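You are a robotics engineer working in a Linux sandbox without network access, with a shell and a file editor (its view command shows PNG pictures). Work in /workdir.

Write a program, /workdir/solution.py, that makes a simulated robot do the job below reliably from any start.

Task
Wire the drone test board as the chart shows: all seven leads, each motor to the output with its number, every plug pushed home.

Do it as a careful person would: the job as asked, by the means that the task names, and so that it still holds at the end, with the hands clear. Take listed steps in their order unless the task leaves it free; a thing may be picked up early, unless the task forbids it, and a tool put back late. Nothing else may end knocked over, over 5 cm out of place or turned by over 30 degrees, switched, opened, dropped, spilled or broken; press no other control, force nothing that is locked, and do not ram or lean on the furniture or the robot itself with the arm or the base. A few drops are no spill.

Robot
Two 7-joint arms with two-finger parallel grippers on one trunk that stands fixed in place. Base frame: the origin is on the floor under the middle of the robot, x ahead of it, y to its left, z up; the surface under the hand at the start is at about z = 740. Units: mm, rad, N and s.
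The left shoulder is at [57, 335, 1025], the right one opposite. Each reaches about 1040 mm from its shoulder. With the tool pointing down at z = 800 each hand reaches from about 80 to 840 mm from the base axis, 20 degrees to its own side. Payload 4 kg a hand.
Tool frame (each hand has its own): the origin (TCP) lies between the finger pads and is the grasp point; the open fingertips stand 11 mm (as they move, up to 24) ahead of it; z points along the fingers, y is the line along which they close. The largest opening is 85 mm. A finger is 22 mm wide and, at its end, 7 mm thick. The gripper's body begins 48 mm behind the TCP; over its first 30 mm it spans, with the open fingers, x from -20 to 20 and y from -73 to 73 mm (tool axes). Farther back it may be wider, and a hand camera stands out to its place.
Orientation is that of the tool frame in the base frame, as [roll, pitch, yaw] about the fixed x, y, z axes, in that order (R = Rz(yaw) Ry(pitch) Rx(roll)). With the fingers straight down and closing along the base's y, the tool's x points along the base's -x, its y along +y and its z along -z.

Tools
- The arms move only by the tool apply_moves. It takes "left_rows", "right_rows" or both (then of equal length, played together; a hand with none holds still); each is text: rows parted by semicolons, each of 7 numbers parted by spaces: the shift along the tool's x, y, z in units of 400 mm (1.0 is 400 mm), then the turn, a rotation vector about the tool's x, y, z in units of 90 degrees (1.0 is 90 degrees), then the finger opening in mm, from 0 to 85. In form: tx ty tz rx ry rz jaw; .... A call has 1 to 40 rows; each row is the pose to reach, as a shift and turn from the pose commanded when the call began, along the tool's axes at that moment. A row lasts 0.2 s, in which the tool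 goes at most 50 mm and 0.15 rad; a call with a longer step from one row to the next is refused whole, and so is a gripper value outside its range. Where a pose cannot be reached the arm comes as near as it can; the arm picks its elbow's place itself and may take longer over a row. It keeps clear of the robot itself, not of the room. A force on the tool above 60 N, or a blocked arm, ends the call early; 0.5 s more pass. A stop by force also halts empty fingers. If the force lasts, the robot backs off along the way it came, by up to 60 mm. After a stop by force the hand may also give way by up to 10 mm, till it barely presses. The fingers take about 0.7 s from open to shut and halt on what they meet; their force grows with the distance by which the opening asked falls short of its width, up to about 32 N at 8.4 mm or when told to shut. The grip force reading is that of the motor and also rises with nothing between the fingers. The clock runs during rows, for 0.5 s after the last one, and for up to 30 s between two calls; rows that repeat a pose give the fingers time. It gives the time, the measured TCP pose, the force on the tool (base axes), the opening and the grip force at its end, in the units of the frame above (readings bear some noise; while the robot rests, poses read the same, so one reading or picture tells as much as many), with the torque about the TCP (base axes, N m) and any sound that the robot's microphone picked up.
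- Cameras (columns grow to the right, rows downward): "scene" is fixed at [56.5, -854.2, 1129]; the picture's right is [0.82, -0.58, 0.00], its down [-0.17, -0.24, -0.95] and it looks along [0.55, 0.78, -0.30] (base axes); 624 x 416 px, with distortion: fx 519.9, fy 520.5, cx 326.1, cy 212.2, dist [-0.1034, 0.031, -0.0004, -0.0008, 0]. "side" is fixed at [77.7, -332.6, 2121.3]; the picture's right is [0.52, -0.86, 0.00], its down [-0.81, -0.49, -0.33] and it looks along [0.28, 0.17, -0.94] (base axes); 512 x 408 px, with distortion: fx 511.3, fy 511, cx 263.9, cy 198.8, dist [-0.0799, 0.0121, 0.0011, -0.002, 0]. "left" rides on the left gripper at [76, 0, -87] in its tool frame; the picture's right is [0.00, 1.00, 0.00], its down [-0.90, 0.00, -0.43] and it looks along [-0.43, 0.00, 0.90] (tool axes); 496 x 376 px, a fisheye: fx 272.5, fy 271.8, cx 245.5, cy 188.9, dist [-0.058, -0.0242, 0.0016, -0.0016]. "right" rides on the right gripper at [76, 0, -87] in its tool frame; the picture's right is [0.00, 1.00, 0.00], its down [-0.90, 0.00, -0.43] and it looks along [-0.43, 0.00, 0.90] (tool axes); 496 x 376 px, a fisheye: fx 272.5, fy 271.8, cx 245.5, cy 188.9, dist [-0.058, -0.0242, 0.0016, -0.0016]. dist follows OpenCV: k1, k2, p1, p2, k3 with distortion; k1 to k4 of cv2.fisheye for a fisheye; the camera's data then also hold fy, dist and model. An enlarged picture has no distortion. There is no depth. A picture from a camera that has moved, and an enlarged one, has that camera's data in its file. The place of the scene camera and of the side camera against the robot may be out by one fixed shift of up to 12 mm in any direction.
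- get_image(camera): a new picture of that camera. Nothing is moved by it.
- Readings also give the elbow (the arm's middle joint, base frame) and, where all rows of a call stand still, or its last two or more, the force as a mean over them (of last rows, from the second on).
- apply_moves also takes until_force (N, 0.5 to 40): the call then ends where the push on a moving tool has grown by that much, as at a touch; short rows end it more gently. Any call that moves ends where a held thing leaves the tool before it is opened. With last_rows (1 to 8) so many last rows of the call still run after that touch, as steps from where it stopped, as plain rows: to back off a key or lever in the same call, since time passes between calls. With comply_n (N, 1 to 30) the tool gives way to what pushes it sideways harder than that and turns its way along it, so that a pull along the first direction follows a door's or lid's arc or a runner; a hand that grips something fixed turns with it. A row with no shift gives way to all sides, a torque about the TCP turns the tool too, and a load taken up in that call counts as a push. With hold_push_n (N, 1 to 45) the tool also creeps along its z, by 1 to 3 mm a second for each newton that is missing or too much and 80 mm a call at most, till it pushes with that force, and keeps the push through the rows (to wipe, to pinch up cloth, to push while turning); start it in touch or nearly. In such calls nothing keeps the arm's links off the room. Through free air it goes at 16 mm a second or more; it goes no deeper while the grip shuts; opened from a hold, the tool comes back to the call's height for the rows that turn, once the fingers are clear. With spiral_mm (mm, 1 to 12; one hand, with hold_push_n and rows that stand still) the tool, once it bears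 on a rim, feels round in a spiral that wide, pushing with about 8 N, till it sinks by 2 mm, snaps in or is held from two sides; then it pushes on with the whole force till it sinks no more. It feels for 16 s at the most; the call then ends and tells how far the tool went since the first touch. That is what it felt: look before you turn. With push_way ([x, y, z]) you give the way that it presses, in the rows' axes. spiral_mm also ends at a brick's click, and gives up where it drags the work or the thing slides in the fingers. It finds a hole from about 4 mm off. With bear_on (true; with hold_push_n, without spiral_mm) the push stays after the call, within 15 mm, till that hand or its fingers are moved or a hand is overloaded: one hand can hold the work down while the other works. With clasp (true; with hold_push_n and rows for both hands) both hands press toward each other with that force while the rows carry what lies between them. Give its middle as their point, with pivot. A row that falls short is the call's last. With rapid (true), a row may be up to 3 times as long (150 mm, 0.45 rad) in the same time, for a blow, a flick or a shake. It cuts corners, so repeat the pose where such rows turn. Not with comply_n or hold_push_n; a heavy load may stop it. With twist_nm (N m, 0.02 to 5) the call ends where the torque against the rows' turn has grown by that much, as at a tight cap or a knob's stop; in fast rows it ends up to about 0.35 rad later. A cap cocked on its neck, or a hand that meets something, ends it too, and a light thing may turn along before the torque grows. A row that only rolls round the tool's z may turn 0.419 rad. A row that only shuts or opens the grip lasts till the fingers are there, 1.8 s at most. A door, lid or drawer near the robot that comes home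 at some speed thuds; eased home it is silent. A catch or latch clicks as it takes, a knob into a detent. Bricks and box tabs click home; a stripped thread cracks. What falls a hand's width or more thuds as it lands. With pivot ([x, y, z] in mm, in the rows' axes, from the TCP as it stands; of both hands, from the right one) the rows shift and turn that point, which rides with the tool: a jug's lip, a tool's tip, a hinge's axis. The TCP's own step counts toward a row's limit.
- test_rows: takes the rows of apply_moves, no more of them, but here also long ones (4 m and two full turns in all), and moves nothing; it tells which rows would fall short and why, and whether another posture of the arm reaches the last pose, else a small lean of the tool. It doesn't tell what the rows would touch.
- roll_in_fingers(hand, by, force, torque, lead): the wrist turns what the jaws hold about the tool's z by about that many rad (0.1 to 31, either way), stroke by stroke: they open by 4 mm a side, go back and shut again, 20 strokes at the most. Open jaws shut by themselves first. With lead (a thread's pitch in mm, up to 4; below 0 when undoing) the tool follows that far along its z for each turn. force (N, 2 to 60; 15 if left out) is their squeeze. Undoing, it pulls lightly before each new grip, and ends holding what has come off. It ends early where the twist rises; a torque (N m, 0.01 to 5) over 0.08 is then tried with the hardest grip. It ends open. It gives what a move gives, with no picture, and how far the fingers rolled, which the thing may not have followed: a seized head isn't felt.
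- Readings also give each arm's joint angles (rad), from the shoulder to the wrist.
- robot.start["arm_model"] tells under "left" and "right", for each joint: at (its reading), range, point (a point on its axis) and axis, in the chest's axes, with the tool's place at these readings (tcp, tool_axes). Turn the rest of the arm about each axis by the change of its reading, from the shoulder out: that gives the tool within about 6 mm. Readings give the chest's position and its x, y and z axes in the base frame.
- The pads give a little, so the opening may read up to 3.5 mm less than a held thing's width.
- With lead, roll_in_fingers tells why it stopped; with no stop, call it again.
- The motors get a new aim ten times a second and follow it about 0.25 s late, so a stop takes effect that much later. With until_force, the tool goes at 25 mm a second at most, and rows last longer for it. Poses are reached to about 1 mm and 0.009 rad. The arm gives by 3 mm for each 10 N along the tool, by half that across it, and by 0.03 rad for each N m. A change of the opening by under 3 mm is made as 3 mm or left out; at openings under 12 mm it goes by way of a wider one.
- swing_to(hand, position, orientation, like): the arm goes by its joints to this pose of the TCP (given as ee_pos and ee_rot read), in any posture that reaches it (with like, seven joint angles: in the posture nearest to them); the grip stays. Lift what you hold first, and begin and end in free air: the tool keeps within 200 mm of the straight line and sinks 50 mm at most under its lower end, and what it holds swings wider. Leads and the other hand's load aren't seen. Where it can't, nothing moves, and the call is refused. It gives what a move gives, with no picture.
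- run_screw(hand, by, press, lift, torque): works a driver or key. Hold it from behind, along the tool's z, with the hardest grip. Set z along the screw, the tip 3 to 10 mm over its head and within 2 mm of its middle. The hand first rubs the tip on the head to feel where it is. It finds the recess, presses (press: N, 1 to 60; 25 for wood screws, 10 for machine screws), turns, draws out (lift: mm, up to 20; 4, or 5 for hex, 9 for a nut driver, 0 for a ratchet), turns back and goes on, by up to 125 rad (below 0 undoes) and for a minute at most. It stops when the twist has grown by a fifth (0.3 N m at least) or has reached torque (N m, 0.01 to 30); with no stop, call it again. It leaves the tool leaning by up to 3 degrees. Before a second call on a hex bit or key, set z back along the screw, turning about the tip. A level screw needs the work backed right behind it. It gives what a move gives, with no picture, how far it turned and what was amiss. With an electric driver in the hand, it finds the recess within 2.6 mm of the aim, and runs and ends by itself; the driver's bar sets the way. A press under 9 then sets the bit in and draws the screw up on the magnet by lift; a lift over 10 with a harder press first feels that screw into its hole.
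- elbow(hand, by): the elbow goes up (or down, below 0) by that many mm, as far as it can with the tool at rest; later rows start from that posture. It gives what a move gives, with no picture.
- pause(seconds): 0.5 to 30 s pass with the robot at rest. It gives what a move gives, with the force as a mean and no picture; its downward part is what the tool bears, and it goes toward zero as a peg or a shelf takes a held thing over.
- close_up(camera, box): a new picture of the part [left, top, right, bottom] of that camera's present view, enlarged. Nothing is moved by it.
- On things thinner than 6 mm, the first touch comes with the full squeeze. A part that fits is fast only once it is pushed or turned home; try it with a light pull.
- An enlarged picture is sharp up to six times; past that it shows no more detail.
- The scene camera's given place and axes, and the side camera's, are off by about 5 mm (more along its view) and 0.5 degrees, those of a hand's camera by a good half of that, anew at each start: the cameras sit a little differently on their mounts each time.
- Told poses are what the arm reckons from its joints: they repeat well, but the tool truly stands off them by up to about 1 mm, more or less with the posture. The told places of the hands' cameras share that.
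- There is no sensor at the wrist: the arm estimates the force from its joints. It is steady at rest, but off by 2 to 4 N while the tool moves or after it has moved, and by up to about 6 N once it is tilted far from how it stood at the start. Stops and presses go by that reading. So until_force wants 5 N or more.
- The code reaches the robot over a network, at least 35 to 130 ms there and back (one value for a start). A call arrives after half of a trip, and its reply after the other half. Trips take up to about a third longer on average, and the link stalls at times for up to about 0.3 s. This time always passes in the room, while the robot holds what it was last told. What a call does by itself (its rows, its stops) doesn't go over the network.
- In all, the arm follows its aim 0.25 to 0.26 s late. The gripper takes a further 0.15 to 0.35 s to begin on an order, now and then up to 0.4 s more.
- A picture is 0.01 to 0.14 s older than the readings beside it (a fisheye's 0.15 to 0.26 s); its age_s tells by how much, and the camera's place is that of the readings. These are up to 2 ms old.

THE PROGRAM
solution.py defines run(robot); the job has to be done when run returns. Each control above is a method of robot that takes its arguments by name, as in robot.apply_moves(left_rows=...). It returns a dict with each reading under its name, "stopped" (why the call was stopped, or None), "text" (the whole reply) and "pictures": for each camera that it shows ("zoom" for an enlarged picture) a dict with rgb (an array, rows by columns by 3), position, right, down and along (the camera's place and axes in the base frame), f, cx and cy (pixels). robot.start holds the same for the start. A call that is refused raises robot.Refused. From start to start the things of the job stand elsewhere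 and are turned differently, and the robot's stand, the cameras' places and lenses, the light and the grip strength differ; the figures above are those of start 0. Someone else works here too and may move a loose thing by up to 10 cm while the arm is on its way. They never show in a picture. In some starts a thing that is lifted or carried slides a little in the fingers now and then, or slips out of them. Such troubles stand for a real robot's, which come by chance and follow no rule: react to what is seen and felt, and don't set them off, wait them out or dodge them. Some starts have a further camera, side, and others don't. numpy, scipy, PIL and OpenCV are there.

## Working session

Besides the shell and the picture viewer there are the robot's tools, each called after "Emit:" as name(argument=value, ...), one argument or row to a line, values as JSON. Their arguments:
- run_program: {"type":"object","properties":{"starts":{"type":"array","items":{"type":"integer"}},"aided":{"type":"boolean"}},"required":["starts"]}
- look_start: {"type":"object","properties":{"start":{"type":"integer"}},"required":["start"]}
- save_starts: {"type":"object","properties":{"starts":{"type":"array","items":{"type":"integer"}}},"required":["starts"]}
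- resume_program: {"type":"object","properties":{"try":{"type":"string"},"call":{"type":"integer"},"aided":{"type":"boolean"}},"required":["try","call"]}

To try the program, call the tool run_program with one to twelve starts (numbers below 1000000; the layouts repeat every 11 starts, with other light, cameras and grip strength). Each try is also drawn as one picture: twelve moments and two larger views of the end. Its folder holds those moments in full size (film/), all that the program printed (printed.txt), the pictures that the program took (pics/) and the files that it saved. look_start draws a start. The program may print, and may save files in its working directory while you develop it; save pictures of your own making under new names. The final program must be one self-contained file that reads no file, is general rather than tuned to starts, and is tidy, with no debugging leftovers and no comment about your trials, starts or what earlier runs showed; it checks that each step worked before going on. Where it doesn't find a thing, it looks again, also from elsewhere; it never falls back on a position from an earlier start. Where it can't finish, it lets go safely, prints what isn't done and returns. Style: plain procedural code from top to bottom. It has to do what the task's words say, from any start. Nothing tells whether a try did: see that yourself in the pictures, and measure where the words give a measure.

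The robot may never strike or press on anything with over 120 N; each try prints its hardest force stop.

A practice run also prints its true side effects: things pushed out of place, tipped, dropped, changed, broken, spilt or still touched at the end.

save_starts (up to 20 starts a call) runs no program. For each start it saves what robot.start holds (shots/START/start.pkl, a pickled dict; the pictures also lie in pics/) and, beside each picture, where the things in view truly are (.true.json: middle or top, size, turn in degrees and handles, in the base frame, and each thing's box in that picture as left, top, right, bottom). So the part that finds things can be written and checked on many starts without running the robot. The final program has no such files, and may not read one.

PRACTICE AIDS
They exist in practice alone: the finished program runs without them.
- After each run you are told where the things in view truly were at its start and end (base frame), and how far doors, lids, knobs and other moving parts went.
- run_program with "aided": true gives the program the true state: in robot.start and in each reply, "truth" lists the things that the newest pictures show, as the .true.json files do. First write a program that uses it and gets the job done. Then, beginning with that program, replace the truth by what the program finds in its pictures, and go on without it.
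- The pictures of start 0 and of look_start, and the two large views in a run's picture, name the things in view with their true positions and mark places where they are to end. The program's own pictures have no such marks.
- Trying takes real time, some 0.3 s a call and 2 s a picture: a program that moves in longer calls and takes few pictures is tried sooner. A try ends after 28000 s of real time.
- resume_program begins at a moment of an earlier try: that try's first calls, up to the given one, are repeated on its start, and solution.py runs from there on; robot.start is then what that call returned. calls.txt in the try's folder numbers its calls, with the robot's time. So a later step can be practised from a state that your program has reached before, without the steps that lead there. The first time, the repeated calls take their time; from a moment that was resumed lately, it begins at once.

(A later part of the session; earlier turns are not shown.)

```bash
cd /workdir; cat src/e_task.py
```

```text
# ---------------------------------------------------------------- taking a lead up
# A plug is pushed in from the plugging grip: the fingers on its narrow sides, the tool leaning by LEAN
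# from its axis so that the cable passes the gripper and the camera sees the pins. A lying plug can't
# be gripped so; a hanging one can. So one hand lifts the lead and the hands take turns at its hanging end.
# A hand's grip is None, "flat" (as taken from the table), "good" (the plugging grip) or "poor" (slid).

LEAN = 32.0
PLUGGING_GRIP = inverse(frame([0, 0, -19], turn(Y, -LEAN)) @ frame([0, 0, -13]))
FINGER_REACH = 23.0
STRIP_X = 445.0


def on_board(rig, point):
    return bool(np.all(abs(carry(inverse(rig.board), point)[:2]) < BOARD_HALF))


def above(rig, hand, place, height):
    """The upright pose over a place at this height above the table, or the nearest that the arm reaches."""
    return within_reach(hand, frame([*place[:2], rig.table + height], DOWN))


def lying_plugs(rig, hand, on_edge):
    """What may be plugs of the wanted kind on the table under a hand's camera, as (merit, place) pairs."""
    view = look(rig, hand)
    poses = [lying(rig.kind, view["pose"][:3, 3] + 80 * X, rig.table, a, on_edge) for a in range(0, 360, 12)]
    found = [(score, middle(plug)) for score, plug in search_plug(view, rig.kind, poses, Z, 300, 0.8, cable=22, count=10)]
    note(rig, "survey", view, found=[(round(s, 2), *np.round(p[:2]).tolist()) for s, p in found if s > 0.15])
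    return [(score - 0.25 * ramp(place[0], 560, 700) - 0.1 * sum(np.linalg.norm(place - old) < 20 for old in rig.visited), place)
            for score, place in found if score > 0.2 and not on_board(rig, place)]


def finger_room(rig, view, plug, width):
    """How much of the table is free where the fingers go, to the right and to the left of a lying plug."""
    spot = frame([*middle(plug)[:2], rig.table + 3], turn(Z, heading(plug[:3, 2])))
    along, across = np.meshgrid(np.arange(-12, 13.0), np.arange(2, 13.0) + width / 2)
    sides = [project(view, carry(spot, np.dstack([along, side * across, 0 * along]))) for side in (-1, 1)]
    return [np.mean(colour_maps(sample(view["rgb"], pixels), table_tints(view["rgb"]))["table"] > 0.3) for pixels in sides]


def examine_lying(rig, place):
    """Looks at a place from close by with the nearer hand: the plug that lies there and how to grip it, or None."""
    kind, hand = rig.kind, "left" if place[1] > rig.board[1, 3] else "right"
    rig.visited.append(place)
    rig.jaw[hand] = 35
    move(rig, {hand: [above(rig, hand, place, 225)], OTHER[hand]: [rest_pose(OTHER[hand])]}, settle=0)
    move(rig, {hand: [above(rig, hand, place, 105)]}, settle=2)
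    view = look(rig, hand, place, 60)
    fits = []
    for on_edge in (False, True):
        poses = [lying(kind, place, rig.table, a, on_edge) for a in range(0, 360, 10)]
        (score, rough), = search_plug(view, kind, poses, Z, 20, 1.6, cable=16, count=1)
        spread = [4, 1, 4, 5, 10, 5] if on_edge else [1, 4, 4, 10, 5, 5]
        for start in (spun(rough, a) for a in (-6, 0, 6) if score > 0.15):
            plug, share = fit_plug([view], kind, start, start, spread, (3, 2, 1.2, 0.6, 0.4))
            fits.append((share + 0.5 * score - 0.1 * on_edge, on_edge, plug))
    merit, on_edge, plug = max(fits, key=lambda fit: fit[0], default=(0, False, None))
    note(rig, "lying", view, kind, plug, merits=np.array([f[0] for f in fits]), edge=on_edge, band=fits and band_side(view, plug))
    if merit < 0.55 or on_board(rig, middle(plug)):
        return None
    width = PLUGS[kind]["body"][0 if on_edge else 1]
    right, left = finger_room(rig, view, plug, width)
    axes = turn(Z, heading(plug[:3, 2]) - 180) @ DOWN
    grasp = frame([*middle(plug)[:2], rig.table + FINGER_REACH + (2 if min(right, left) > 0.95 else 5.2)], axes)
    if apart(within_reach(hand, grasp), grasp)[0] > 0:
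        return None
    return SimpleNamespace(hand=hand, grasp=grasp, width=width, free_side=axes[:, 1] * (1 if right > left else -1),
                           handy=kind != "red" or on_edge or band_side(view, plug) < 0)


def find_lead(rig):
    """A plug of the wanted kind on the table; of a red lead, if possible, the end whose band suits the hand-over."""
    seen, second_best = [], None
    for hand in HANDS:
        set_elbow(rig, hand, 78)
    for on_edge in (False, True):
        for x, y in ((505, 310), (440, 140), (600, 340), (450, 470)):
            rig.jaw.update(left=85, right=85)
            move(rig, {hand: [frame([x, SIDE[hand] * y, 965], DOWN)] for hand in HANDS})
            found = [pair for hand in HANDS for pair in lying_plugs(rig, hand, on_edge)]
            for _, place in sorted(found, key=lambda pair: -pair[0]):
                if any(np.linalg.norm(place - other) < 15 for other in seen):
                    continue
                seen.append(place)
                plug = examine_lying(rig, place)
                if plug and plug.handy:
                    return plug
                second_best = place if plug and second_best is None else second_best
                move(rig, {hand: [above(rig, hand, tool(rig, hand)[:3, 3], 225)] for hand in HANDS}, settle=0)
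        plug = second_best is not None and examine_lying(rig, second_best)
        if plug:
            return plug
    rig.stuck += 3
    raise Trouble(f"no {rig.kind} lead is to be seen")


def slide_clear(rig, plug):
    """With shut fingertips on top of it, slides a plug away from what keeps a finger from going down beside it."""
    hand = plug.hand
    move(rig, {hand: [shifted(plug.grasp, 30 * Z)]}, settle=0)
    set_jaw(rig, hand, 0)
    move(rig, {hand: [plug.grasp]}, step=3, until_force=6)
    aside = shifted(tool(rig, hand), 25 * plug.free_side)
    move(rig, {hand: [aside, shifted(aside, 30 * Z)]}, step=8)


def pick_up(rig):
    """Finds a lead on the table and lifts it by one plug."""
    plug = find_lead(rig)
    hand, grasp = plug.hand, plug.grasp
    rig.jaw[hand] = plug.width + 12
    wrist = np.degrees(joints(rig, hand)[6])
    roll = np.degrees(rotvec(tool(rig, hand)[:3, :3].T @ grasp[:3, :3])[2])
    roll = SIDE[hand] * (wrap(wrist + SIDE[hand] * roll) - wrist)
    halfway = rolled(frame([*grasp[:2, 3], tool(rig, hand)[2, 3] - 20], tool(rig, hand)[:3, :3]), roll)[0]
    move(rig, {hand: [within_reach(hand, halfway), shifted(grasp, 40 * Z), shifted(grasp, 16 * Z)]})
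    move(rig, {hand: [grasp]}, step=8, until_force=8)
    if rig.reading["stopped"] and tool(rig, hand)[2, 3] > rig.table + FINGER_REACH + 7.5:
        slide_clear(rig, plug)
        raise Trouble("the fingers had no room beside the plug")
    if not 8 < set_jaw(rig, hand, 0) < PLUGS[rig.kind]["body"][1] + 5:
        raise Trouble("the fingers missed the plug")
    rig.grip[hand] = "flat"
    along_cable = -grasp[:3, 0] * [1, 1, 0]
    move(rig, {hand: [within_reach(hand, shifted(grasp, rise * Z + run * along_cable))
                      for rise, run in ((40, 0), (170, 60), (325, 70))]}, step=35, settle=0)
    bring_round(rig, hand)


def bring_round(rig, hand):
    """Carries a lifted lead round the board's corner, turning its hanging end toward the other hand."""
    corner = [STRIP_X + 5, SIDE[hand] * 390, rig.table + 350]
    if abs(wrap(heading(-tool(rig, hand)[:3, 0]))) > 45:
        move(rig, {hand: [frame(corner, tool(rig, hand)[:3, :3])]}, settle=0)
        unwind(rig, hand)
    move(rig, {hand: [frame(corner, facing(hand))]}, settle=0)


# ---------------------------------------------------------------- handing it over

def facing(hand):
    """The axes of a hanging plug that this hand can take from its own side."""
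    return turn(Z, -SIDE[hand] * 90) @ DOWN


def hanging_place(rig, hand):
    return np.array([STRIP_X, SIDE[hand] * 30, rig.table + 90])


def showing_pose(rig, hand, twist=0.0):
    """Where a hand holds its plug so that the lead's other plug hangs in front of the board, twisted so far."""
    place = hanging_place(rig, OTHER[hand])
    if rig.grip[hand] == "flat":
        return frame(place, turn(Z, twist)) @ frame([0, SIDE[hand] * 100, 255], facing(hand))
    way = turn(Z, -SIDE[hand] * 28) @ X
    axes = turn(np.cross(Z, way), 85) @ turn(Z, SIDE[hand] * 85 + twist) @ DOWN @ turn(Y, 180)
    return grasp_pose(plug_at(place + 78 * way + 240 * Z, axes))


def grasp_pose(plug, back=0.0):
    return plug @ inverse(PLUGGING_GRIP) @ frame([0, 0, -back])


def approach(rig, hand, pose):
    """Turns an empty hand round the hanging plug to a pose, in stages, with its elbow set anew before each."""
    start = tool(rig, hand)
    stages = int(apart(start, pose)[1] // 32) + 1
    for stage in range(1, stages + 1):
        if joints(rig, hand)[5] > 0:
            raise Trouble(f"the {hand} wrist has turned over")
        set_elbow(rig, hand, 88)
        move(rig, {hand: [between(start, pose, stage / stages)]}, settle=2 * (stage == stages))


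def watch_hanging(rig, hand, expected):
    """Waits till the hanging plug has stopped swinging; gives a view of it and the place where it shows."""
    seconds, misses = 6.0, 0
    for _ in range(8):
        wait(rig, seconds)
        views = []
        for _ in range(3):
            views.append(look(rig, hand, middle(expected), 85))
            time.sleep(0.2)
        score, rough = max(search_plug(views[0], rig.kind, leaning(expected, (0, 25, 50), (0, 60, 120)), Z, 95, 1.0, cable=8),
                           key=lambda found: found[0])
        places = [middle(search_plug(view, rig.kind, [rough], Z, 40, 1.4, cable=8)[0][1]) for view in views]
        swing = np.linalg.norm(np.ptp(places, axis=0))
        note(rig, "hanging", views[0], rig.kind, rough, swing=swing, score=score)
        if score > 0.22 and swing < 2.5:
            return views[2], places[2]
        misses += score <= 0.22
        if misses > 1:
            break
        seconds = float(np.clip(3 * np.log(swing / 1.5 + 0.1), 2, 8))
    raise Trouble("the hanging plug is not to be made out")


def locate_hanging(rig, hand, expected):
    """The pose of the hanging plug from views from two sides, and these views."""
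    view, place = watch_hanging(rig, hand, expected)
    upright = plug_at(place, expected[:3, :3])
    approach(rig, hand, grasp_pose(spun(upright, SIDE[hand] * 28), 85))
    views = [view, look(rig, hand, place, 50)]
    plug, share = plug_in_views(views, rig.kind, upright, (0,))
    if share < 0.75:
        plug, share = plug_in_views(views, rig.kind, upright, (0, 16, 32, 48, 64, 80))
    band = sum(band_side(view, plug) for view in views)
    note(rig, "second", views[1], rig.kind, plug, share=share, band=band)
    if share < 0.5:
        raise Trouble("the hanging plug's pose is not to be made out")
    backwards = band < 0 if rig.kind == "red" else abs(wrap(turned_away(hand, plug) - 8)) > 90
    return plug @ frame([0, 0, 0], turn(Z, 180 * backwards)), views


def turned_away(hand, plug):
    """By how many degrees a hanging plug is turned from facing a hand toward facing the robot."""
    return SIDE[hand] * wrap(heading(plug[:3, 1]) - heading(facing(hand)[:, 1]))


def plug_in_hand(rig, hand, view):
    """Measures anew how a hand holds its plug, which may have slid between the pads."""
    at = view["told"] @ inverse(rig.seat[hand])
    rough = search_held(view, rig.kind, at @ rig.held[hand])
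    plug, share = fit_plug([view], rig.kind, rough, rough, [0.15, 0.7, 1, 0.5, 0.15, 0.3], (1, 0.7, 0.5, 0.4), held=True)
    note(rig, "held", view, rig.kind, plug, share=share, moved=inverse(at @ rig.held[hand]) @ plug, grip=inverse(at @ PLUGGING_GRIP) @ plug)
    rig.held[hand] = inverse(at) @ plug
    slide = (inverse(PLUGGING_GRIP) @ rig.held[hand])[2, 3]
    rig.grip[hand] = "good" if share > 0.25 and -3.5 < slide < 8 else "poor"


def check_held(rig, hand):
    plug_in_hand(rig, hand, look(rig, hand, middle(tool(rig, hand) @ rig.held[hand]), 30))


def straighten(rig, hand, plug):
    """Takes hold of a plug that hangs askew from a bend in its cable, bends the cable back and lets go."""
    holder, upright = OTHER[hand], turn(Z, -SIDE[hand] * 10) @ facing(hand)
    x, y, z = upright.T @ plug[:3, 2]
    ahead, aside = np.degrees([np.arctan2(-x, z), np.arcsin(y)])
    lean = np.clip(48 + 0.6 * ahead, 25, 65)
    before = upright @ turn(X, -np.clip(0.6 * aside, -25, 25)) @ turn(Y, -lean)
    after = upright @ turn(X, np.clip(0.3 * aside, -15, 15)) @ turn(Y, -np.clip(lean - 1.3 * ahead, 22, 70))
    axis = after @ unit(before.T @ plug[:3, 2] * [1, 0, 1])
    grasp = frame(middle(plug), before) @ frame([0, 0, -13])
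    bent_back = frame(carry(plug, [0, 0, -51]) + 37 * axis, after) @ frame([0, 0, -13])
    rig.jaw[hand] = 60
    approach(rig, hand, grasp @ frame([0, 0, -70]))
    set_elbow(rig, hand)
    move(rig, {hand: [grasp]}, step=25)
    if set_jaw(rig, hand, 0) < 2:
        raise Trouble("the fingers missed the hanging plug")
    slack = tool(rig, holder)
    move(rig, {hand: [bent_back], holder: [shifted(slack, 20 * Z)]}, step=10)
    move(rig, {holder: [slack]}, step=10)
    set_jaw(rig, hand, 85)
    move(rig, {hand: [bent_back @ frame([0, 0, -100])]}, settle=0)
    set_elbow(rig, hand)


def take_hanging(rig, hand):
    """This hand takes the plug that hangs from the other hand, in the plugging grip."""
    holder, twist = OTHER[hand], 0.0
    expected = spun(plug_at(hanging_place(rig, hand), facing(hand)), SIDE[hand] * (0, -28, 20)[rig.stuck % 3])
    rig.jaw[hand] = 85
    for _ in range(6):
        move(rig, {holder: [showing_pose(rig, holder, twist)], hand: [grasp_pose(expected, 115)]}, step=35, ease=5)
        plug, views = locate_hanging(rig, hand, expected)
        away = turned_away(hand, plug)
        ahead, aside = np.degrees(np.arcsin(-plug[2, :2]))
        note(rig, "pose", away=away, ahead=ahead, aside=aside)
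        if not -42 < away < 55 and plug[2, 2] < -0.8:
            twist -= SIDE[hand] * (away - np.clip(away, -27, 40))
            if abs(twist) > 70:
                rig.stuck += 3
                raise Trouble("the hanging plug faces the wrong way")
        elif -11 < ahead < 22 and abs(aside) < 22:
            break
        else:
            straighten(rig, hand, plug)
    else:
        raise Trouble("the hanging plug does not come to hang straight")
    rig.jaw[hand] = 60
    approach(rig, hand, grasp_pose(plug, 55))
    views.append(look(rig, hand, middle(plug), 34))
    plug, share = fit_plug(views, rig.kind, plug, plug, [2, 2, 2, 2, 2, 6])
    note(rig, "closer", views[2], rig.kind, plug, share=share)
    if share < 0.42:
        raise Trouble("the hanging plug's pose is not to be made out")
    move(rig, {hand: [grasp_pose(plug, 25), grasp_pose(plug)]}, step=20)
    grip = inverse(tool(rig, hand)) @ plug
    if abs(set_jaw(rig, hand, 0) - PLUGS[rig.kind]["body"][1]) > 1.2:
        raise Trouble("the fingers missed the hanging plug")
    rig.held[hand] = plug_at(middle(grip) * [1, 0, 1], turn(Y, np.degrees(np.arctan2(grip[0, 2], grip[2, 2]))))
    check_held(rig, hand)


def let_hang(rig, hand):
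    """This hand lets its plug go, low down, while the other hand takes over holding the lead up."""
    holder = OTHER[hand]
    set_elbow(rig, holder, 95)
    goal = showing_pose(rig, holder)
    low = frame([STRIP_X + 5, SIDE[hand] * 140, rig.table + 150], facing(hand))
    move(rig, {holder: [shifted(between(tool(rig, holder), goal, 0.5), 20 * X), goal],
               hand: [shifted(low, [0, SIDE[hand] * 30, 70]), low]})
    set_jaw(rig, hand, 60)
    rig.grip[hand] = None
    move(rig, {hand: [shifted(low, [0, SIDE[hand] * 50, 40])]}, settle=0)


def put_down(rig, hand):
    """Lays the lead that hangs from this hand out beside the board, trailing it away from the table's edge."""
    lane = frame([450, rig.board[1, 3] + SIDE[hand] * 400, rig.table], turn(Z, SIDE[hand] * 25))
    axes = turn(Z, 180) @ DOWN @ turn(Y, 0 if rig.grip[hand] == "flat" else 90 - LEAN)
    path = [within_reach(hand, lane @ frame([run, 0, height], axes) @ frame([0, 0, -13]))
            for run, height in ((100, 330), (110, 275), (200, 228), (265, 140), (300, 20))]
    move(rig, {hand: [showing_pose(rig, hand), between(showing_pose(rig, hand), path[0], 0.5), path[0]]}, step=25, ease=5)
    wait(rig, 8)
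    move(rig, {hand: path[1:]}, step=20)
    withdraw(rig, hand)


# ---------------------------------------------------------------- plugging in

def over(rig, hand, socket, height):
    """The tool's pose that holds its plug straight over a socket, the tip that high above it."""
    return shifted(socket, (PLUGS[rig.kind]["nose"] + height) * Z) @ inverse(rig.held[hand])


def side_by_side(rig, hand):
    """The poses through which a hand goes from the hand-over till it stands beside the other, plug down."""
    return [grasp_pose(frame([x, SIDE[hand] * 88, rig.table + z], turn(Z, -SIDE[hand] * degrees) @ DOWN))
            for x, z, degrees in ((460, 170, 90), (475, 200, 45), (510, 210, 0))]


def press(rig, hand, socket):
    """Pushes the held plug straight into a socket, step by step, and eases off; tells whether it snapped home."""
    def tip():
        return carry(tool(rig, hand) @ rig.held[hand], [0, 0, PLUGS[rig.kind]["nose"]])

    def go(goal):
        play(rig, {hand: aim}, {hand: [between(aim, goal, 0.5), goal]})
        return tool(rig, hand) if rig.reading["stopped"] else goal

    move(rig, {hand: [over(rig, hand, socket, 1.5)]}, step=5)
    aim, idle, felt = tool(rig, hand), force(rig, hand), False
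    note(rig, "above", tip=tip() - socket[:3, 3])
    shift = (socket[:3, 3] - tip()) * [0.5, 0.5, 1] - 8 * Z
    snaps = rig.sounds.count("snap")
    for _ in range(18):
        tilt = rotvec(socket[:3, :3] @ (tool(rig, hand) @ rig.held[hand])[:3, :3].T)
        lever = carry(aim @ rig.held[hand], [0, 0, PLUGS[rig.kind]["nose"]])
        aim = go(frame(lever + shift, Rotation.from_rotvec(0.6 * np.clip(tilt, -0.03, 0.03)).as_matrix()) @ frame(-lever) @ aim)
        push = force(rig, hand) - idle
        note(rig, "push", tip=tip() - socket[:3, 3], force=push, tilt=np.degrees(tilt))
        if rig.sounds.count("snap") > snaps or push[2] > 38 or rig.reading["stopped"]:
            break
        if push[2] > 9 and tip()[2] > socket[2, 3] - 3.2 and not felt:
            play(rig, {hand: aim}, {hand: [aim] * 3}, hold_push_n=12, spiral_mm=4,
                 push_way=[float(v) for v in aim[:3, :3].T @ -Z])
            aim, felt, push = tool(rig, hand), True, force(rig, hand) - idle
            note(rig, "spiral", tip=tip() - socket[:3, 3], force=push)
        shift = 0.2 * push * [1, 1, 0] - 4.5 * Z
    go(tool(rig, hand))
    note(rig, "eased", tip=tip() - socket[:3, 3], force=force(rig, hand) - idle, grip=rig.reading[hand + "_finger_force"])
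    return rig.sounds.count("snap") > snaps


def push_in(rig, hand, name):
    """Pushes the plug that this hand holds over a socket home, lets it go and draws back."""
    set_elbow(rig, hand, 80)
    for lean in (0, 4, -4):
        socket = socket_pose(rig.board, name)
        move(rig, {hand: [over(rig, hand, socket, 12)]}, step=25, settle=2)
        view = look(rig, hand, socket[:3, 3] + 25 * Z, 40)
        plug_in_hand(rig, hand, view)
        if rig.grip[hand] != "good":
            raise Trouble("the plug has slid in the fingers")
        seen, share = board_in_view(view, rig.board, [name], np.array([0.6, 1, 0.7, 0.1, 0.1, 0.3]), (1.5, 1, 0.6, 0.4))
        note(rig, "socket", view, name, seen, share=share, off=socket_pose(seen, name)[:3, 3] - socket[:3, 3])
        if share > 0.6:
            socket = socket_pose(seen, name)
        if press(rig, hand, socket @ frame([0, 0, 0], turn(Y, lean))):
            break
    else:
        move(rig, {hand: [over(rig, hand, socket_pose(rig.board, name), 12)]}, step=10)
        rig.grip[hand] = "poor"
        raise Trouble(f"the plug did not snap into {name}")
    rig.seated.add(name)
    rig.grip[hand] = None
    set_jaw(rig, hand, PLUGS[rig.kind]["body"][1] + 14)
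    at = tool(rig, hand)
    move(rig, {hand: [at @ frame([0, 0, -45]), shifted(at @ frame([0, 0, -130]), 50 * Z)]}, settle=0)
    move(rig, {hand: [rest_pose(hand)]}, settle=0)
    note(rig, "seated " + name)


def plug_first(rig, pair):
    """Both hands carry the lead to the board; one waits at the side while the other plugs its end in."""
    move(rig, {hand: side_by_side(rig, hand) for hand in HANDS})
    for hand in HANDS:
        check_held(rig, hand)
        if rig.grip[hand] != "good":
            raise Trouble("a plug has slid in the fingers")
    inner, outer = sorted(pair, key=lambda name: (abs(SOCKETS[name][2]), -SOCKETS[name][1]))
    waiter = "left" if SOCKETS[outer][2] >= 0 else "right"
    hand = OTHER[waiter]
    socket = socket_pose(rig.board, inner)
    aside = shifted(socket, [-25, SIDE[waiter] * 170, 0])
    move(rig, {hand: [over(rig, hand, socket, 150), over(rig, hand, socket, 45)],
               waiter: [over(rig, waiter, aside, 150), over(rig, waiter, aside, 60)]}, settle=0)
    push_in(rig, hand, inner)


def plug_second(rig, hand, name):
    move(rig, {hand: [over(rig, hand, socket_pose(rig.board, name), 45)]}, settle=0)
    push_in(rig, hand, name)


def unplug(rig, name):
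    """Pulls a seated plug out in the plugging grip, so that the lead's other end can be taken up again."""
    hand = "left" if SOCKETS[name][2] >= 0 else "right"
    socket = socket_pose(rig.board, name)
    rig.held[hand] = PLUGGING_GRIP
    rig.jaw[hand] = PLUGS[rig.kind]["body"][1] + 14
    move(rig, {hand: [shifted(grasp_pose(socket, 130), 50 * Z)]}, settle=0)
    set_elbow(rig, hand, 80)
    move(rig, {hand: [grasp_pose(socket, 45), grasp_pose(socket, 15)]}, step=25)
    move(rig, {hand: [grasp_pose(socket)]}, step=8, until_force=12)
    rig.held[hand] = inverse(tool(rig, hand)) @ socket
    if abs(set_jaw(rig, hand, 0) - PLUGS[rig.kind]["body"][1]) > 1.5:
        if opening(rig, hand) < 2:
            rig.seated.discard(name)
        raise Trouble(f"the fingers missed the plug in {name}")
    rig.grip[hand] = "good"
    rig.seated.discard(name)
    move(rig, {hand: [over(rig, hand, socket, 40)]}, step=5)
    check_held(rig, hand)
    raise_lead(rig, hand)


def raise_lead(rig, hand):
    """Lifts the lead that hangs from a plugging grip clear of the board and brings it to the front."""
    at = tool(rig, hand)
    front = grasp_pose(frame([STRIP_X + 20, SIDE[hand] * 40, rig.table + 330], facing(hand)))
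    set_elbow(rig, hand, 90)
    move(rig, {hand: [within_reach(hand, shifted(at, (rig.table + 400 - at[2, 3]) * Z)), front]}, step=25, settle=0)
    set_elbow(rig, hand, 95)


# ---------------------------------------------------------------- the job

def holders(rig):
    """The hands that still hold something; a grip whose opening has changed counts as poor."""
    for hand in HANDS:
        if rig.grip[hand] and opening(rig, hand) < 2:
            rig.grip[hand] = None
        elif rig.grip[hand] == "good" and abs(opening(rig, hand) - PLUGS[rig.kind]["body"][1]) > 1.5:
            rig.grip[hand] = "poor"
    return [hand for hand in HANDS if rig.grip[hand]]


def regroup(rig, pair):
    """After a mishap, brings the hands to where the next step can begin; if stuck, puts the lead down."""
    wait(rig, 1)
    holding = holders(rig)
    for hand in HANDS:
        if hand not in holding:
            withdraw(rig, hand)
    if len(holding) == 2:
        if tool(rig, holding[0])[0, 3] > 490 and tool(rig, holding[1])[0, 3] > 490:
            move(rig, {hand: [shifted(tool(rig, hand), (rig.table + 230 - tool(rig, hand)[2, 3]) * Z),
                              *side_by_side(rig, hand)[::-1]] for hand in HANDS}, step=30)
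        if rig.stuck >= 3:
            let_hang(rig, min(holding, key=lambda hand: rig.grip[hand] == "good"))
            regroup(rig, pair)
    elif holding and rig.seated & set(pair):
        hand, = holding
        move(rig, {hand: [shifted(tool(rig, hand), 30 * Z)]}, step=10)
        if rig.stuck >= 2 or rig.grip[hand] != "good":
            withdraw(rig, hand)
    elif holding:
        hand, = holding
        at = tool(rig, hand)
        if apart(at, showing_pose(rig, hand))[0] > 150 and rig.grip[hand] == "flat":
            move(rig, {hand: [within_reach(hand, shifted(at, (rig.table + 350 - at[2, 3]) * Z))]}, step=25, settle=0)
            bring_round(rig, hand)
        elif apart(at, showing_pose(rig, hand))[1] > 20 and rig.grip[hand] != "flat":
            raise_lead(rig, hand)
        if rig.stuck >= 3:
            put_down(rig, hand)
            rig.stuck = 0


def next_step(rig, pair):
    """Does what comes next for a lead, by what the hands hold and what is plugged in."""
    holding = holders(rig)
    free = [name for name in pair if name not in rig.seated]
    unfit = [hand for hand in holding if rig.grip[hand] != "good"]
    if len(free) == 1 and unfit:
        raise Trouble("the plug has slid in the fingers")
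    if len(free) == 1 and holding:
        plug_second(rig, holding[0], free[0])
    elif len(free) == 1:
        unplug(rig, next(name for name in pair if name in rig.seated))
    elif not holding:
        pick_up(rig)
    elif len(holding) == 1:
        take_hanging(rig, OTHER[holding[0]])
    elif unfit:
        let_hang(rig, min(unfit, key=lambda hand: rig.grip[hand] != "flat"))
    else:
        plug_first(rig, pair)


def wire_lead(rig, pair):
    """Works at one connection till both plugs are home, or till too much has gone wrong."""
    rig.kind, rig.stuck, rig.visited = SOCKETS[pair[0]][0], 0, []
    mishaps, troubled = 0, False
    while mishaps < 14 and rig.stuck < 8 and not rig.seated >= set(pair):
        state = None
        try:
            if troubled:
                regroup(rig, pair)
            troubled, state = False, (holders(rig), len(rig.seated))
            next_step(rig, pair)
            rig.stuck = 0
        except Trouble as trouble:
            print(f"{pair[0]} to {pair[1]}: {str(trouble).split(';')[0]}")
            note(rig, "TROUBLE " + str(trouble), grip=rig.grip, stuck=rig.stuck)
            mishaps, troubled = mishaps + 1, True
            rig.stuck = rig.stuck + 1 if state in (None, (holders(rig), len(rig.seated))) else 0
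    if troubled:
        let_go(rig, pair)


def let_go(rig, pair):
    """Puts down whatever the hands hold and takes them clear."""
    rig.stuck = 3
    for _ in range(2):
        try:
            return regroup(rig, pair)
        except Trouble as trouble:
            print(f"while letting go: {trouble}")
    for hand in HANDS:
        rig.grip[hand] = None
        set_jaw(rig, hand, 60)


def start_up(robot):
    rig = SimpleNamespace(robot=robot, reading=robot.start, sounds="", seated=set(), board=None, table=740.0,
                          jaw=dict.fromkeys(HANDS, 85), grip=dict.fromkeys(HANDS), held=dict.fromkeys(HANDS),
                          mount=dict.fromkeys(HANDS, np.eye(4)), lens={}, seat={})
    for hand in HANDS:
        rig.lens[hand] = look(rig, hand)
        rig.seat[hand] = inverse(tool(rig, hand)) @ rig.lens[hand]["told"]
    return rig


def run(robot):
    rig = start_up(robot)
    for _ in range(3):
        try:
            for hand in HANDS:
                take_posture(rig, hand)
            measure_board(rig)
            break
        except Trouble as trouble:
            print(trouble)
    for pair in CHART * 2 if rig.board is not None else []:
        wire_lead(rig, pair)
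    missing = [f"{a} to {b}" for a, b in CHART if not rig.seated >= {a, b}]
    print("Not done: " + ", ".join(missing) if missing else "All seven leads are plugged in.")
```

```bash
cd /workdir; cat src/d_robot.py; cat src/z_debug.py; cat dev/fault.py
```

```text
# ---------------------------------------------------------------- the robot

HANDS = ("left", "right")
SIDE = {"left": 1, "right": -1}
OTHER = {"left": "right", "right": "left"}
ELBOW_OUT = [-0.72, 1.0, -1.75, 1.8, -2.1, -1.6, -1.05]
WRIST_TO_TCP = 309.5
ARM_REACH = 715.0


class Trouble(Exception):
    """A step did not work out."""


def read(rig, reading):
    """Keeps the newest reading, and the sounds that came with it."""
    rig.reading = reading
    rig.sounds += " ".join(line for line in reading["text"].splitlines() if line.startswith("heard"))


def tool(rig, hand):
    return frame(rig.reading[hand + "_ee_pos"], Rotation.from_euler("xyz", rig.reading[hand + "_ee_rot"]).as_matrix())


def force(rig, hand):
    return np.array(rig.reading[hand + "_force"])


def opening(rig, hand):
    return rig.reading[hand + "_gripper_width"]


def joints(rig, hand):
    return rig.reading[hand + "_joint angles"]


def shoulder(hand):
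    return np.array([60.0, SIDE[hand] * 335, 1025])


def rest_pose(hand):
    return frame([505, SIDE[hand] * 310, 965], DOWN)


def within_reach(hand, pose):
    """The pose, drawn in toward the shoulder if the arm would have to stretch out fully for it."""
    arm = carry(pose, [0, 0, -WRIST_TO_TCP]) - shoulder(hand)
    excess = np.linalg.norm(arm[:2]) - np.sqrt(max(ARM_REACH ** 2 - arm[2] ** 2, 0))
    return shifted(pose, -max(excess, 0) * unit(arm * [1, 1, 0]))


def between(a, b, share):
    spin = Rotation.from_rotvec(share * rotvec(a[:3, :3].T @ b[:3, :3])).as_matrix()
    return frame(a[:3, 3] + share * (b[:3, 3] - a[:3, 3]), a[:3, :3] @ spin)


def play(rig, starts, paths, **options):
    """One call that takes each hand through its poses, counted from its pose in `starts`."""
    rows = {}
    for hand, poses in paths.items():
        steps = [inverse(starts[hand]) @ pose for pose in poses]
        rows[hand + "_rows"] = "; ".join(" ".join(
            f"{v:.6f}" for v in (*step[:3, 3] / 400, *rotvec(step[:3, :3]) / (np.pi / 2), rig.jaw[hand])) for step in steps)
    try:
        read(rig, rig.robot.apply_moves(**rows, **options))
    except rig.robot.Refused as refusal:
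        raise Trouble(f"a move was refused: {refusal}")


def move(rig, goals, step=45.0, settle=1, ease=3, **options):
    """Takes hands together through their lists of poses, speeding up and slowing down over `ease` rows."""
    ways = {hand: [tool(rig, hand), *poses] for hand, poses in goals.items()}
    legs = np.max([[max(mm / step, degrees / 8, 1e-3) for mm, degrees in map(apart, way, way[1:])]
                   for way in ways.values()], axis=0)
    marks = np.r_[0, np.cumsum(legs)]
    speeds = np.convolve(np.ones(int(np.ceil(marks[-1]))), np.ones(ease))
    places = np.interp(np.cumsum(speeds) / speeds.sum() * marks[-1], marks, np.arange(len(marks)))
    places = np.r_[places, [len(legs)] * settle]
    starts = np.minimum(places.astype(int), len(legs) - 1)
    poses = {hand: [way[0]] + [between(way[i], way[i + 1], place - i) for i, place in zip(starts, places)]
             for hand, way in ways.items()}
    first = 0
    while first < len(places):
        last = first + 1
        while last < min(len(places), first + 40) and all(apart(p[first], p[last + 1])[1] < 165 for p in poses.values()):
            last += 1
        play(rig, {hand: p[first] for hand, p in poses.items()},
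             {hand: p[first + 1:last + 1] for hand, p in poses.items()}, **options)
        first = last
        if rig.reading["stopped"]:
            if options:
                return
            raise Trouble(rig.reading["stopped"])
    for hand, way in ways.items():
        mm, degrees = apart(tool(rig, hand), way[-1])
        if not options and (mm > 8 or degrees > 5):
            raise Trouble(f"the {hand} hand ended {mm:.0f} mm and {degrees:.0f} degrees short of its goal")


def set_jaw(rig, hand, width):
    rig.jaw[hand] = width
    play(rig, {hand: np.eye(4)}, {hand: [np.eye(4)]})
    return opening(rig, hand)


def wait(rig, seconds):
    read(rig, rig.robot.pause(seconds=seconds))


def set_elbow(rig, hand, degrees=85.0):
    """Swings the elbow out to this angle from the upright, which keeps the wrist bent in all poses of the job."""
    along = unit(carry(tool(rig, hand), [0, 0, -WRIST_TO_TCP]) - shoulder(hand))
    up = unit(Z - along * along[2])
    elbow = (rig.reading[hand + "_elbow"] - shoulder(hand)) @ np.c_[up, SIDE[hand] * np.cross(up, along)]
    if abs(heading(elbow) - degrees) > 12:
        rise = up[2] * (np.linalg.norm(elbow) * np.cos(np.radians(degrees)) - elbow[0])
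        try:
            read(rig, rig.robot.elbow(hand=hand, by=float(np.clip(rise, -300, 300))))
        except rig.robot.Refused:
            pass


def rolled(pose, degrees):
    """Two poses that lead through a roll of up to a full turn about the tool's own axis."""
    return [pose @ frame([0, 0, 0], turn(Z, share * degrees)) for share in (0.5, 1)]


def unwind(rig, hand):
    """Rolls the wrist back toward the middle of its range, from where the shortest turn to any pose is free."""
    angle = np.degrees(joints(rig, hand)[6])
    excess = angle - np.clip(angle, -110, 70)
    if abs(excess) > 5:
        move(rig, {hand: rolled(tool(rig, hand), -SIDE[hand] * excess)}, settle=0)


def look(rig, hand, around=None, size=0.0):
    """A view from a hand's camera: the whole picture, or enlarged `size` mm to all sides of a point."""
    if around is None:
        return as_view(rig.robot.get_image(camera=hand)["pictures"][hand], rig.mount[hand])
    lens = rig.lens[hand]
    camera = tool(rig, hand) @ rig.seat[hand] @ rig.mount[hand]
    half = np.clip(size * lens["focal"][0] / np.linalg.norm(around - camera[:3, 3]), 42, 150)
    centre = np.clip(project(lens, around, camera), half, np.array(lens["rgb"].shape[1::-1]) - 1 - half)
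    box = [int(v) for v in (*(centre - half), *(centre + half))]
    return as_view(rig.robot.close_up(camera=hand, box=box)["pictures"]["zoom"], rig.mount[hand])


def aimed_at(rig, hand, point, axes, distance):
    """The tool pose with these axes whose camera has a point a little above the middle of its picture."""
    seat = rig.seat[hand]
    return frame(point - axes @ carry(seat, distance * unit(np.array([0, -0.15, 1]))), axes)


def take_posture(rig, hand):
    """Brings an empty arm to the posture, elbow out and wrist turned over, that reaches all poses of the job."""
    for x, y, z in ((450, 280, 950), (500, 330, 1000), (430, 350, 1040), (540, 300, 960), (470, 400, 980)):
        if joints(rig, hand)[5] < 0:
            return
        place = [x, SIDE[hand] * y, z]
        try:
            read(rig, rig.robot.swing_to(hand=hand, position=place, orientation=[np.pi, 0, np.pi], like=ELBOW_OUT))
        except rig.robot.Refused:
            move(rig, {hand: [frame(place, DOWN)]})
    if joints(rig, hand)[5] > 0:
        raise Trouble(f"the {hand} arm found no way to its working posture")


def withdraw(rig, hand):
    """Opens a hand a little, draws it back from whatever is between its fingers and takes it to its place of rest."""
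    rig.grip[hand] = None
    if opening(rig, hand) < 34:
        set_jaw(rig, hand, 35)
    if apart(tool(rig, hand), rest_pose(hand))[0] > 10:
        back = within_reach(hand, tool(rig, hand) @ frame([0, 0, -60]))
        move(rig, {hand: [back, within_reach(hand, shifted(back, max(990 - back[2, 3], 0) * Z))]}, settle=0)
    if joints(rig, hand)[5] > 0:
        take_posture(rig, hand)
    unwind(rig, hand)
    move(rig, {hand: [rest_pose(hand)]}, settle=0)


def measure_board(rig):
    """Finds the board, and from three views of it with each hand how the hands' cameras truly sit."""
    for hand, x, y in (("right", 520, -120), ("left", 520, 100), ("right", 600, -250), ("left", 600, 250)):
        move(rig, {hand: [frame([x, y, 1010], DOWN)]})
        board = search_board(look(rig, hand), rig.table + SOCKET_HEIGHT)
        if board is not None:
            break
        move(rig, {hand: [rest_pose(hand)]})
    else:
        raise Trouble("the board is not to be seen")
    sights = []
    for hand in (hand, OTHER[hand]):
        for axes in (turn(Z, -SIDE[hand] * 70) @ DOWN, turn(Z, SIDE[hand] * 25) @ DOWN, DOWN @ turn(Y, -LEAN)):
            move(rig, {hand: [aimed_at(rig, hand, board[:3, 3], axes, 230)]}, settle=3)
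            view = look(rig, hand)
            rough = search_board(view, board[2, 3])
            if rough is not None:
                seen, share = board_in_view(view, rough, SOCKETS, np.array([8, 8, 8, 1, 1, 3]), (4, 3, 2, 1.2, 1))
                note(rig, "sight", share=share)
                if share > 0.55:
                    sights.append((hand, view["told"], seen))
        move(rig, {hand: [rest_pose(hand)]})
    if len(sights) < 3:
        raise Trouble("the board's sockets are not to be made out")
    rig.board, rig.mount = solve_mounts(sights, board)
    rig.table = rig.board[2, 3] - SOCKET_HEIGHT
    note(rig, "board", board=rig.board, left=rig.mount["left"], right=rig.mount["right"])

# ======== development hooks
import pickle, traceback
np.set_printoptions(precision=2, suppress=True, linewidth=200)
LOG = open("log.txt", "w", buffering=1); NOTE = [0]; CALLS = [0]; TRUTH = [[]]
def log(*a): print(*a, file=LOG)
def fmt(v):
    if isinstance(v, np.ndarray) and v.shape == (4, 4): return str(np.round(np.r_[v[:3, 3], np.degrees(rotvec(v[:3, :3]))], 1))
    return str(np.round(v, 2)) if isinstance(v, (float, np.floating, np.ndarray)) else str(v)
def note(rig, what, view=None, kind=None, pose=None, **kw):
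    s = "t=%.1f c=%d %s " % (rig.reading["t"], CALLS[0], what)
    if view is not None:
        NOTE[0] += 1; name = "n%03d_%s" % (NOTE[0], what); s = name[:4] + " " + s + str(kind) + " "
        im = view["rgb"].astype(np.uint8)
        pickle.dump(dict(view=dict(view, rgb=cv2.imencode(".png", im)[1]), kind=kind, pose=pose, kw=kw, board=rig.board, seat=rig.seat, table=getattr(rig, "table", 740)), open(name + ".pkl", "wb"))
        if pose is not None and kind in PLUGS:
            s += "at %s axis %s yaw %.0f " % (np.round(middle(pose), 1), pose[:3, 2], heading(pose[:3, 1]) - 90)
            T = [t for t in TRUTH[0] if "plug" in t["name"] and np.linalg.norm(t["centre"] - middle(pose)) < 14]
            if T: s += "TRUE %s tilt %s/%.0f " % (np.round(carry(inverse(pose), T[0]["centre"]) + [0, 0, 13], 1), T[0].get("tilt"), np.degrees(np.arccos(abs(pose[2, 2]))))
    log(s + " ".join("%s=%s" % (k, fmt(v)) for k, v in kw.items()))
def dbg_swivel(r, h):
    R = Rotation.from_euler("xyz", r[h + "_ee_rot"]).as_matrix(); s = np.array([60, SIDE[h] * 335, 1025.]); n = unit(np.array(r[h + "_ee_pos"]) - 309.5 * R[:, 2] - s)
    up = unit(Z - n * n[2]); e = np.array(r[h + "_elbow"]) - s
    return np.degrees(np.arctan2(e @ np.cross(up, n) * SIDE[h], e @ up))
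FAULT = globals().get("FAULT", [])
class Spy:
    def __init__(s, robot): s.robot = robot; s.start = robot.start; s.Refused = robot.Refused
    def __getattr__(s, name):
        def call(**kw):
            if name == "apply_moves" and FAULT:
                hit = FAULT[0](kw)
                if hit:
                    h, k = hit; F = FAULT.pop(); log("INJECT", h, k)
                    for g in HANDS:
                        if g + "_rows" in kw:
                            rows = kw[g + "_rows"].split(";")[:k + 3]
                            if g == h: rows = rows[:k] + [" ".join(r.split()[:6] + ["40"]) for r in rows[k:]]
                            kw[g + "_rows"] = ";".join(rows)
                    call(**kw); call(**{h + "_rows": "0 0 0 0 0 0 40"}); r = dict(call(**{h + "_rows": "0 0 0 0 0 0 0"})); r["stopped"] = "injected: the held thing left the tool"
                    FAULT.append(F); return r
            CALLS[0] += 1
            try: r = getattr(s.robot, name)(**kw)
            except s.Refused as e: log("  refused", name, e); raise
            if r.get("truth"): TRUTH[0] = r["truth"]
            if "left_ee_pos" in r:
                hs = [h for h in HANDS if h + "_rows" in kw or kw.get("hand") == h]
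                o = {k: v for k, v in kw.items() if "rows" not in k and k not in ("push_way", "like", "orientation")}
                log("  c%d t=%.1f %s %s" % (CALLS[0], r["t"], name[:5], o or ""), " | ".join("%s %s q=%s sw=%.0f F=%s w=%.1f" % (h[0], np.round(r[h + "_ee_pos"], 1), np.round(r[h + "_joint angles"][3:], 1), dbg_swivel(r, h), r[h + "_force"], r[h + "_gripper_width"]) for h in hs))
                for l in r["text"].split("\n"):
                    if l and not l.startswith(("t:", "left_", "right_", "chest", "left joints allow", "right joints allow", "truth")): log("     >>", l[:200])
            return r
        return call
real_run = run
def run(robot):
    t0 = time.time()
    try: real_run(Spy(robot))
    except Exception as e: log(traceback.format_exc()); print("FAILED", repr(e))
    log("real %.0f s" % (time.time() - t0))

# ======== fault injection (practice only)
import inspect, random
PLAN = {}
def fault(kw):
    st = inspect.stack(0); names = [f.function for f in st]
    if "move" not in names or "wire_lead" not in names or any(n in names for n in ("press", "push_in", "regroup", "straighten", "unplug")): return None
    loc = st[names.index("wire_lead")].frame.f_locals; rig, pair = loc["rig"], loc["pair"]
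    if "rng" not in PLAN: PLAN["rng"] = random.Random(int(rig.lens["left"]["rgb"].sum()) + SEED)
    rng = PLAN["rng"]
    if pair not in PLAN: PLAN[pair] = rng.choice(PHASES)
    hands = [h for h in HANDS if rig.grip[h] and h + "_rows" in kw and max(abs(float(v)) for v in kw[h + "_rows"].split(";")[-1].split()[:3]) > 0.1]
    if not hands: return None
    PLAN[pair] -= 1
    if PLAN[pair] != -1: return None
    h = rng.choice(hands); n = len(kw[h + "_rows"].split(";"))
    log("FAULT in", names[names.index("move") + 1], rig.kind, rig.grip)
    return h, rng.randrange(max(n - 3, 1))
FAULT = [fault]; SEED = 0; PHASES = list(range(10))
```

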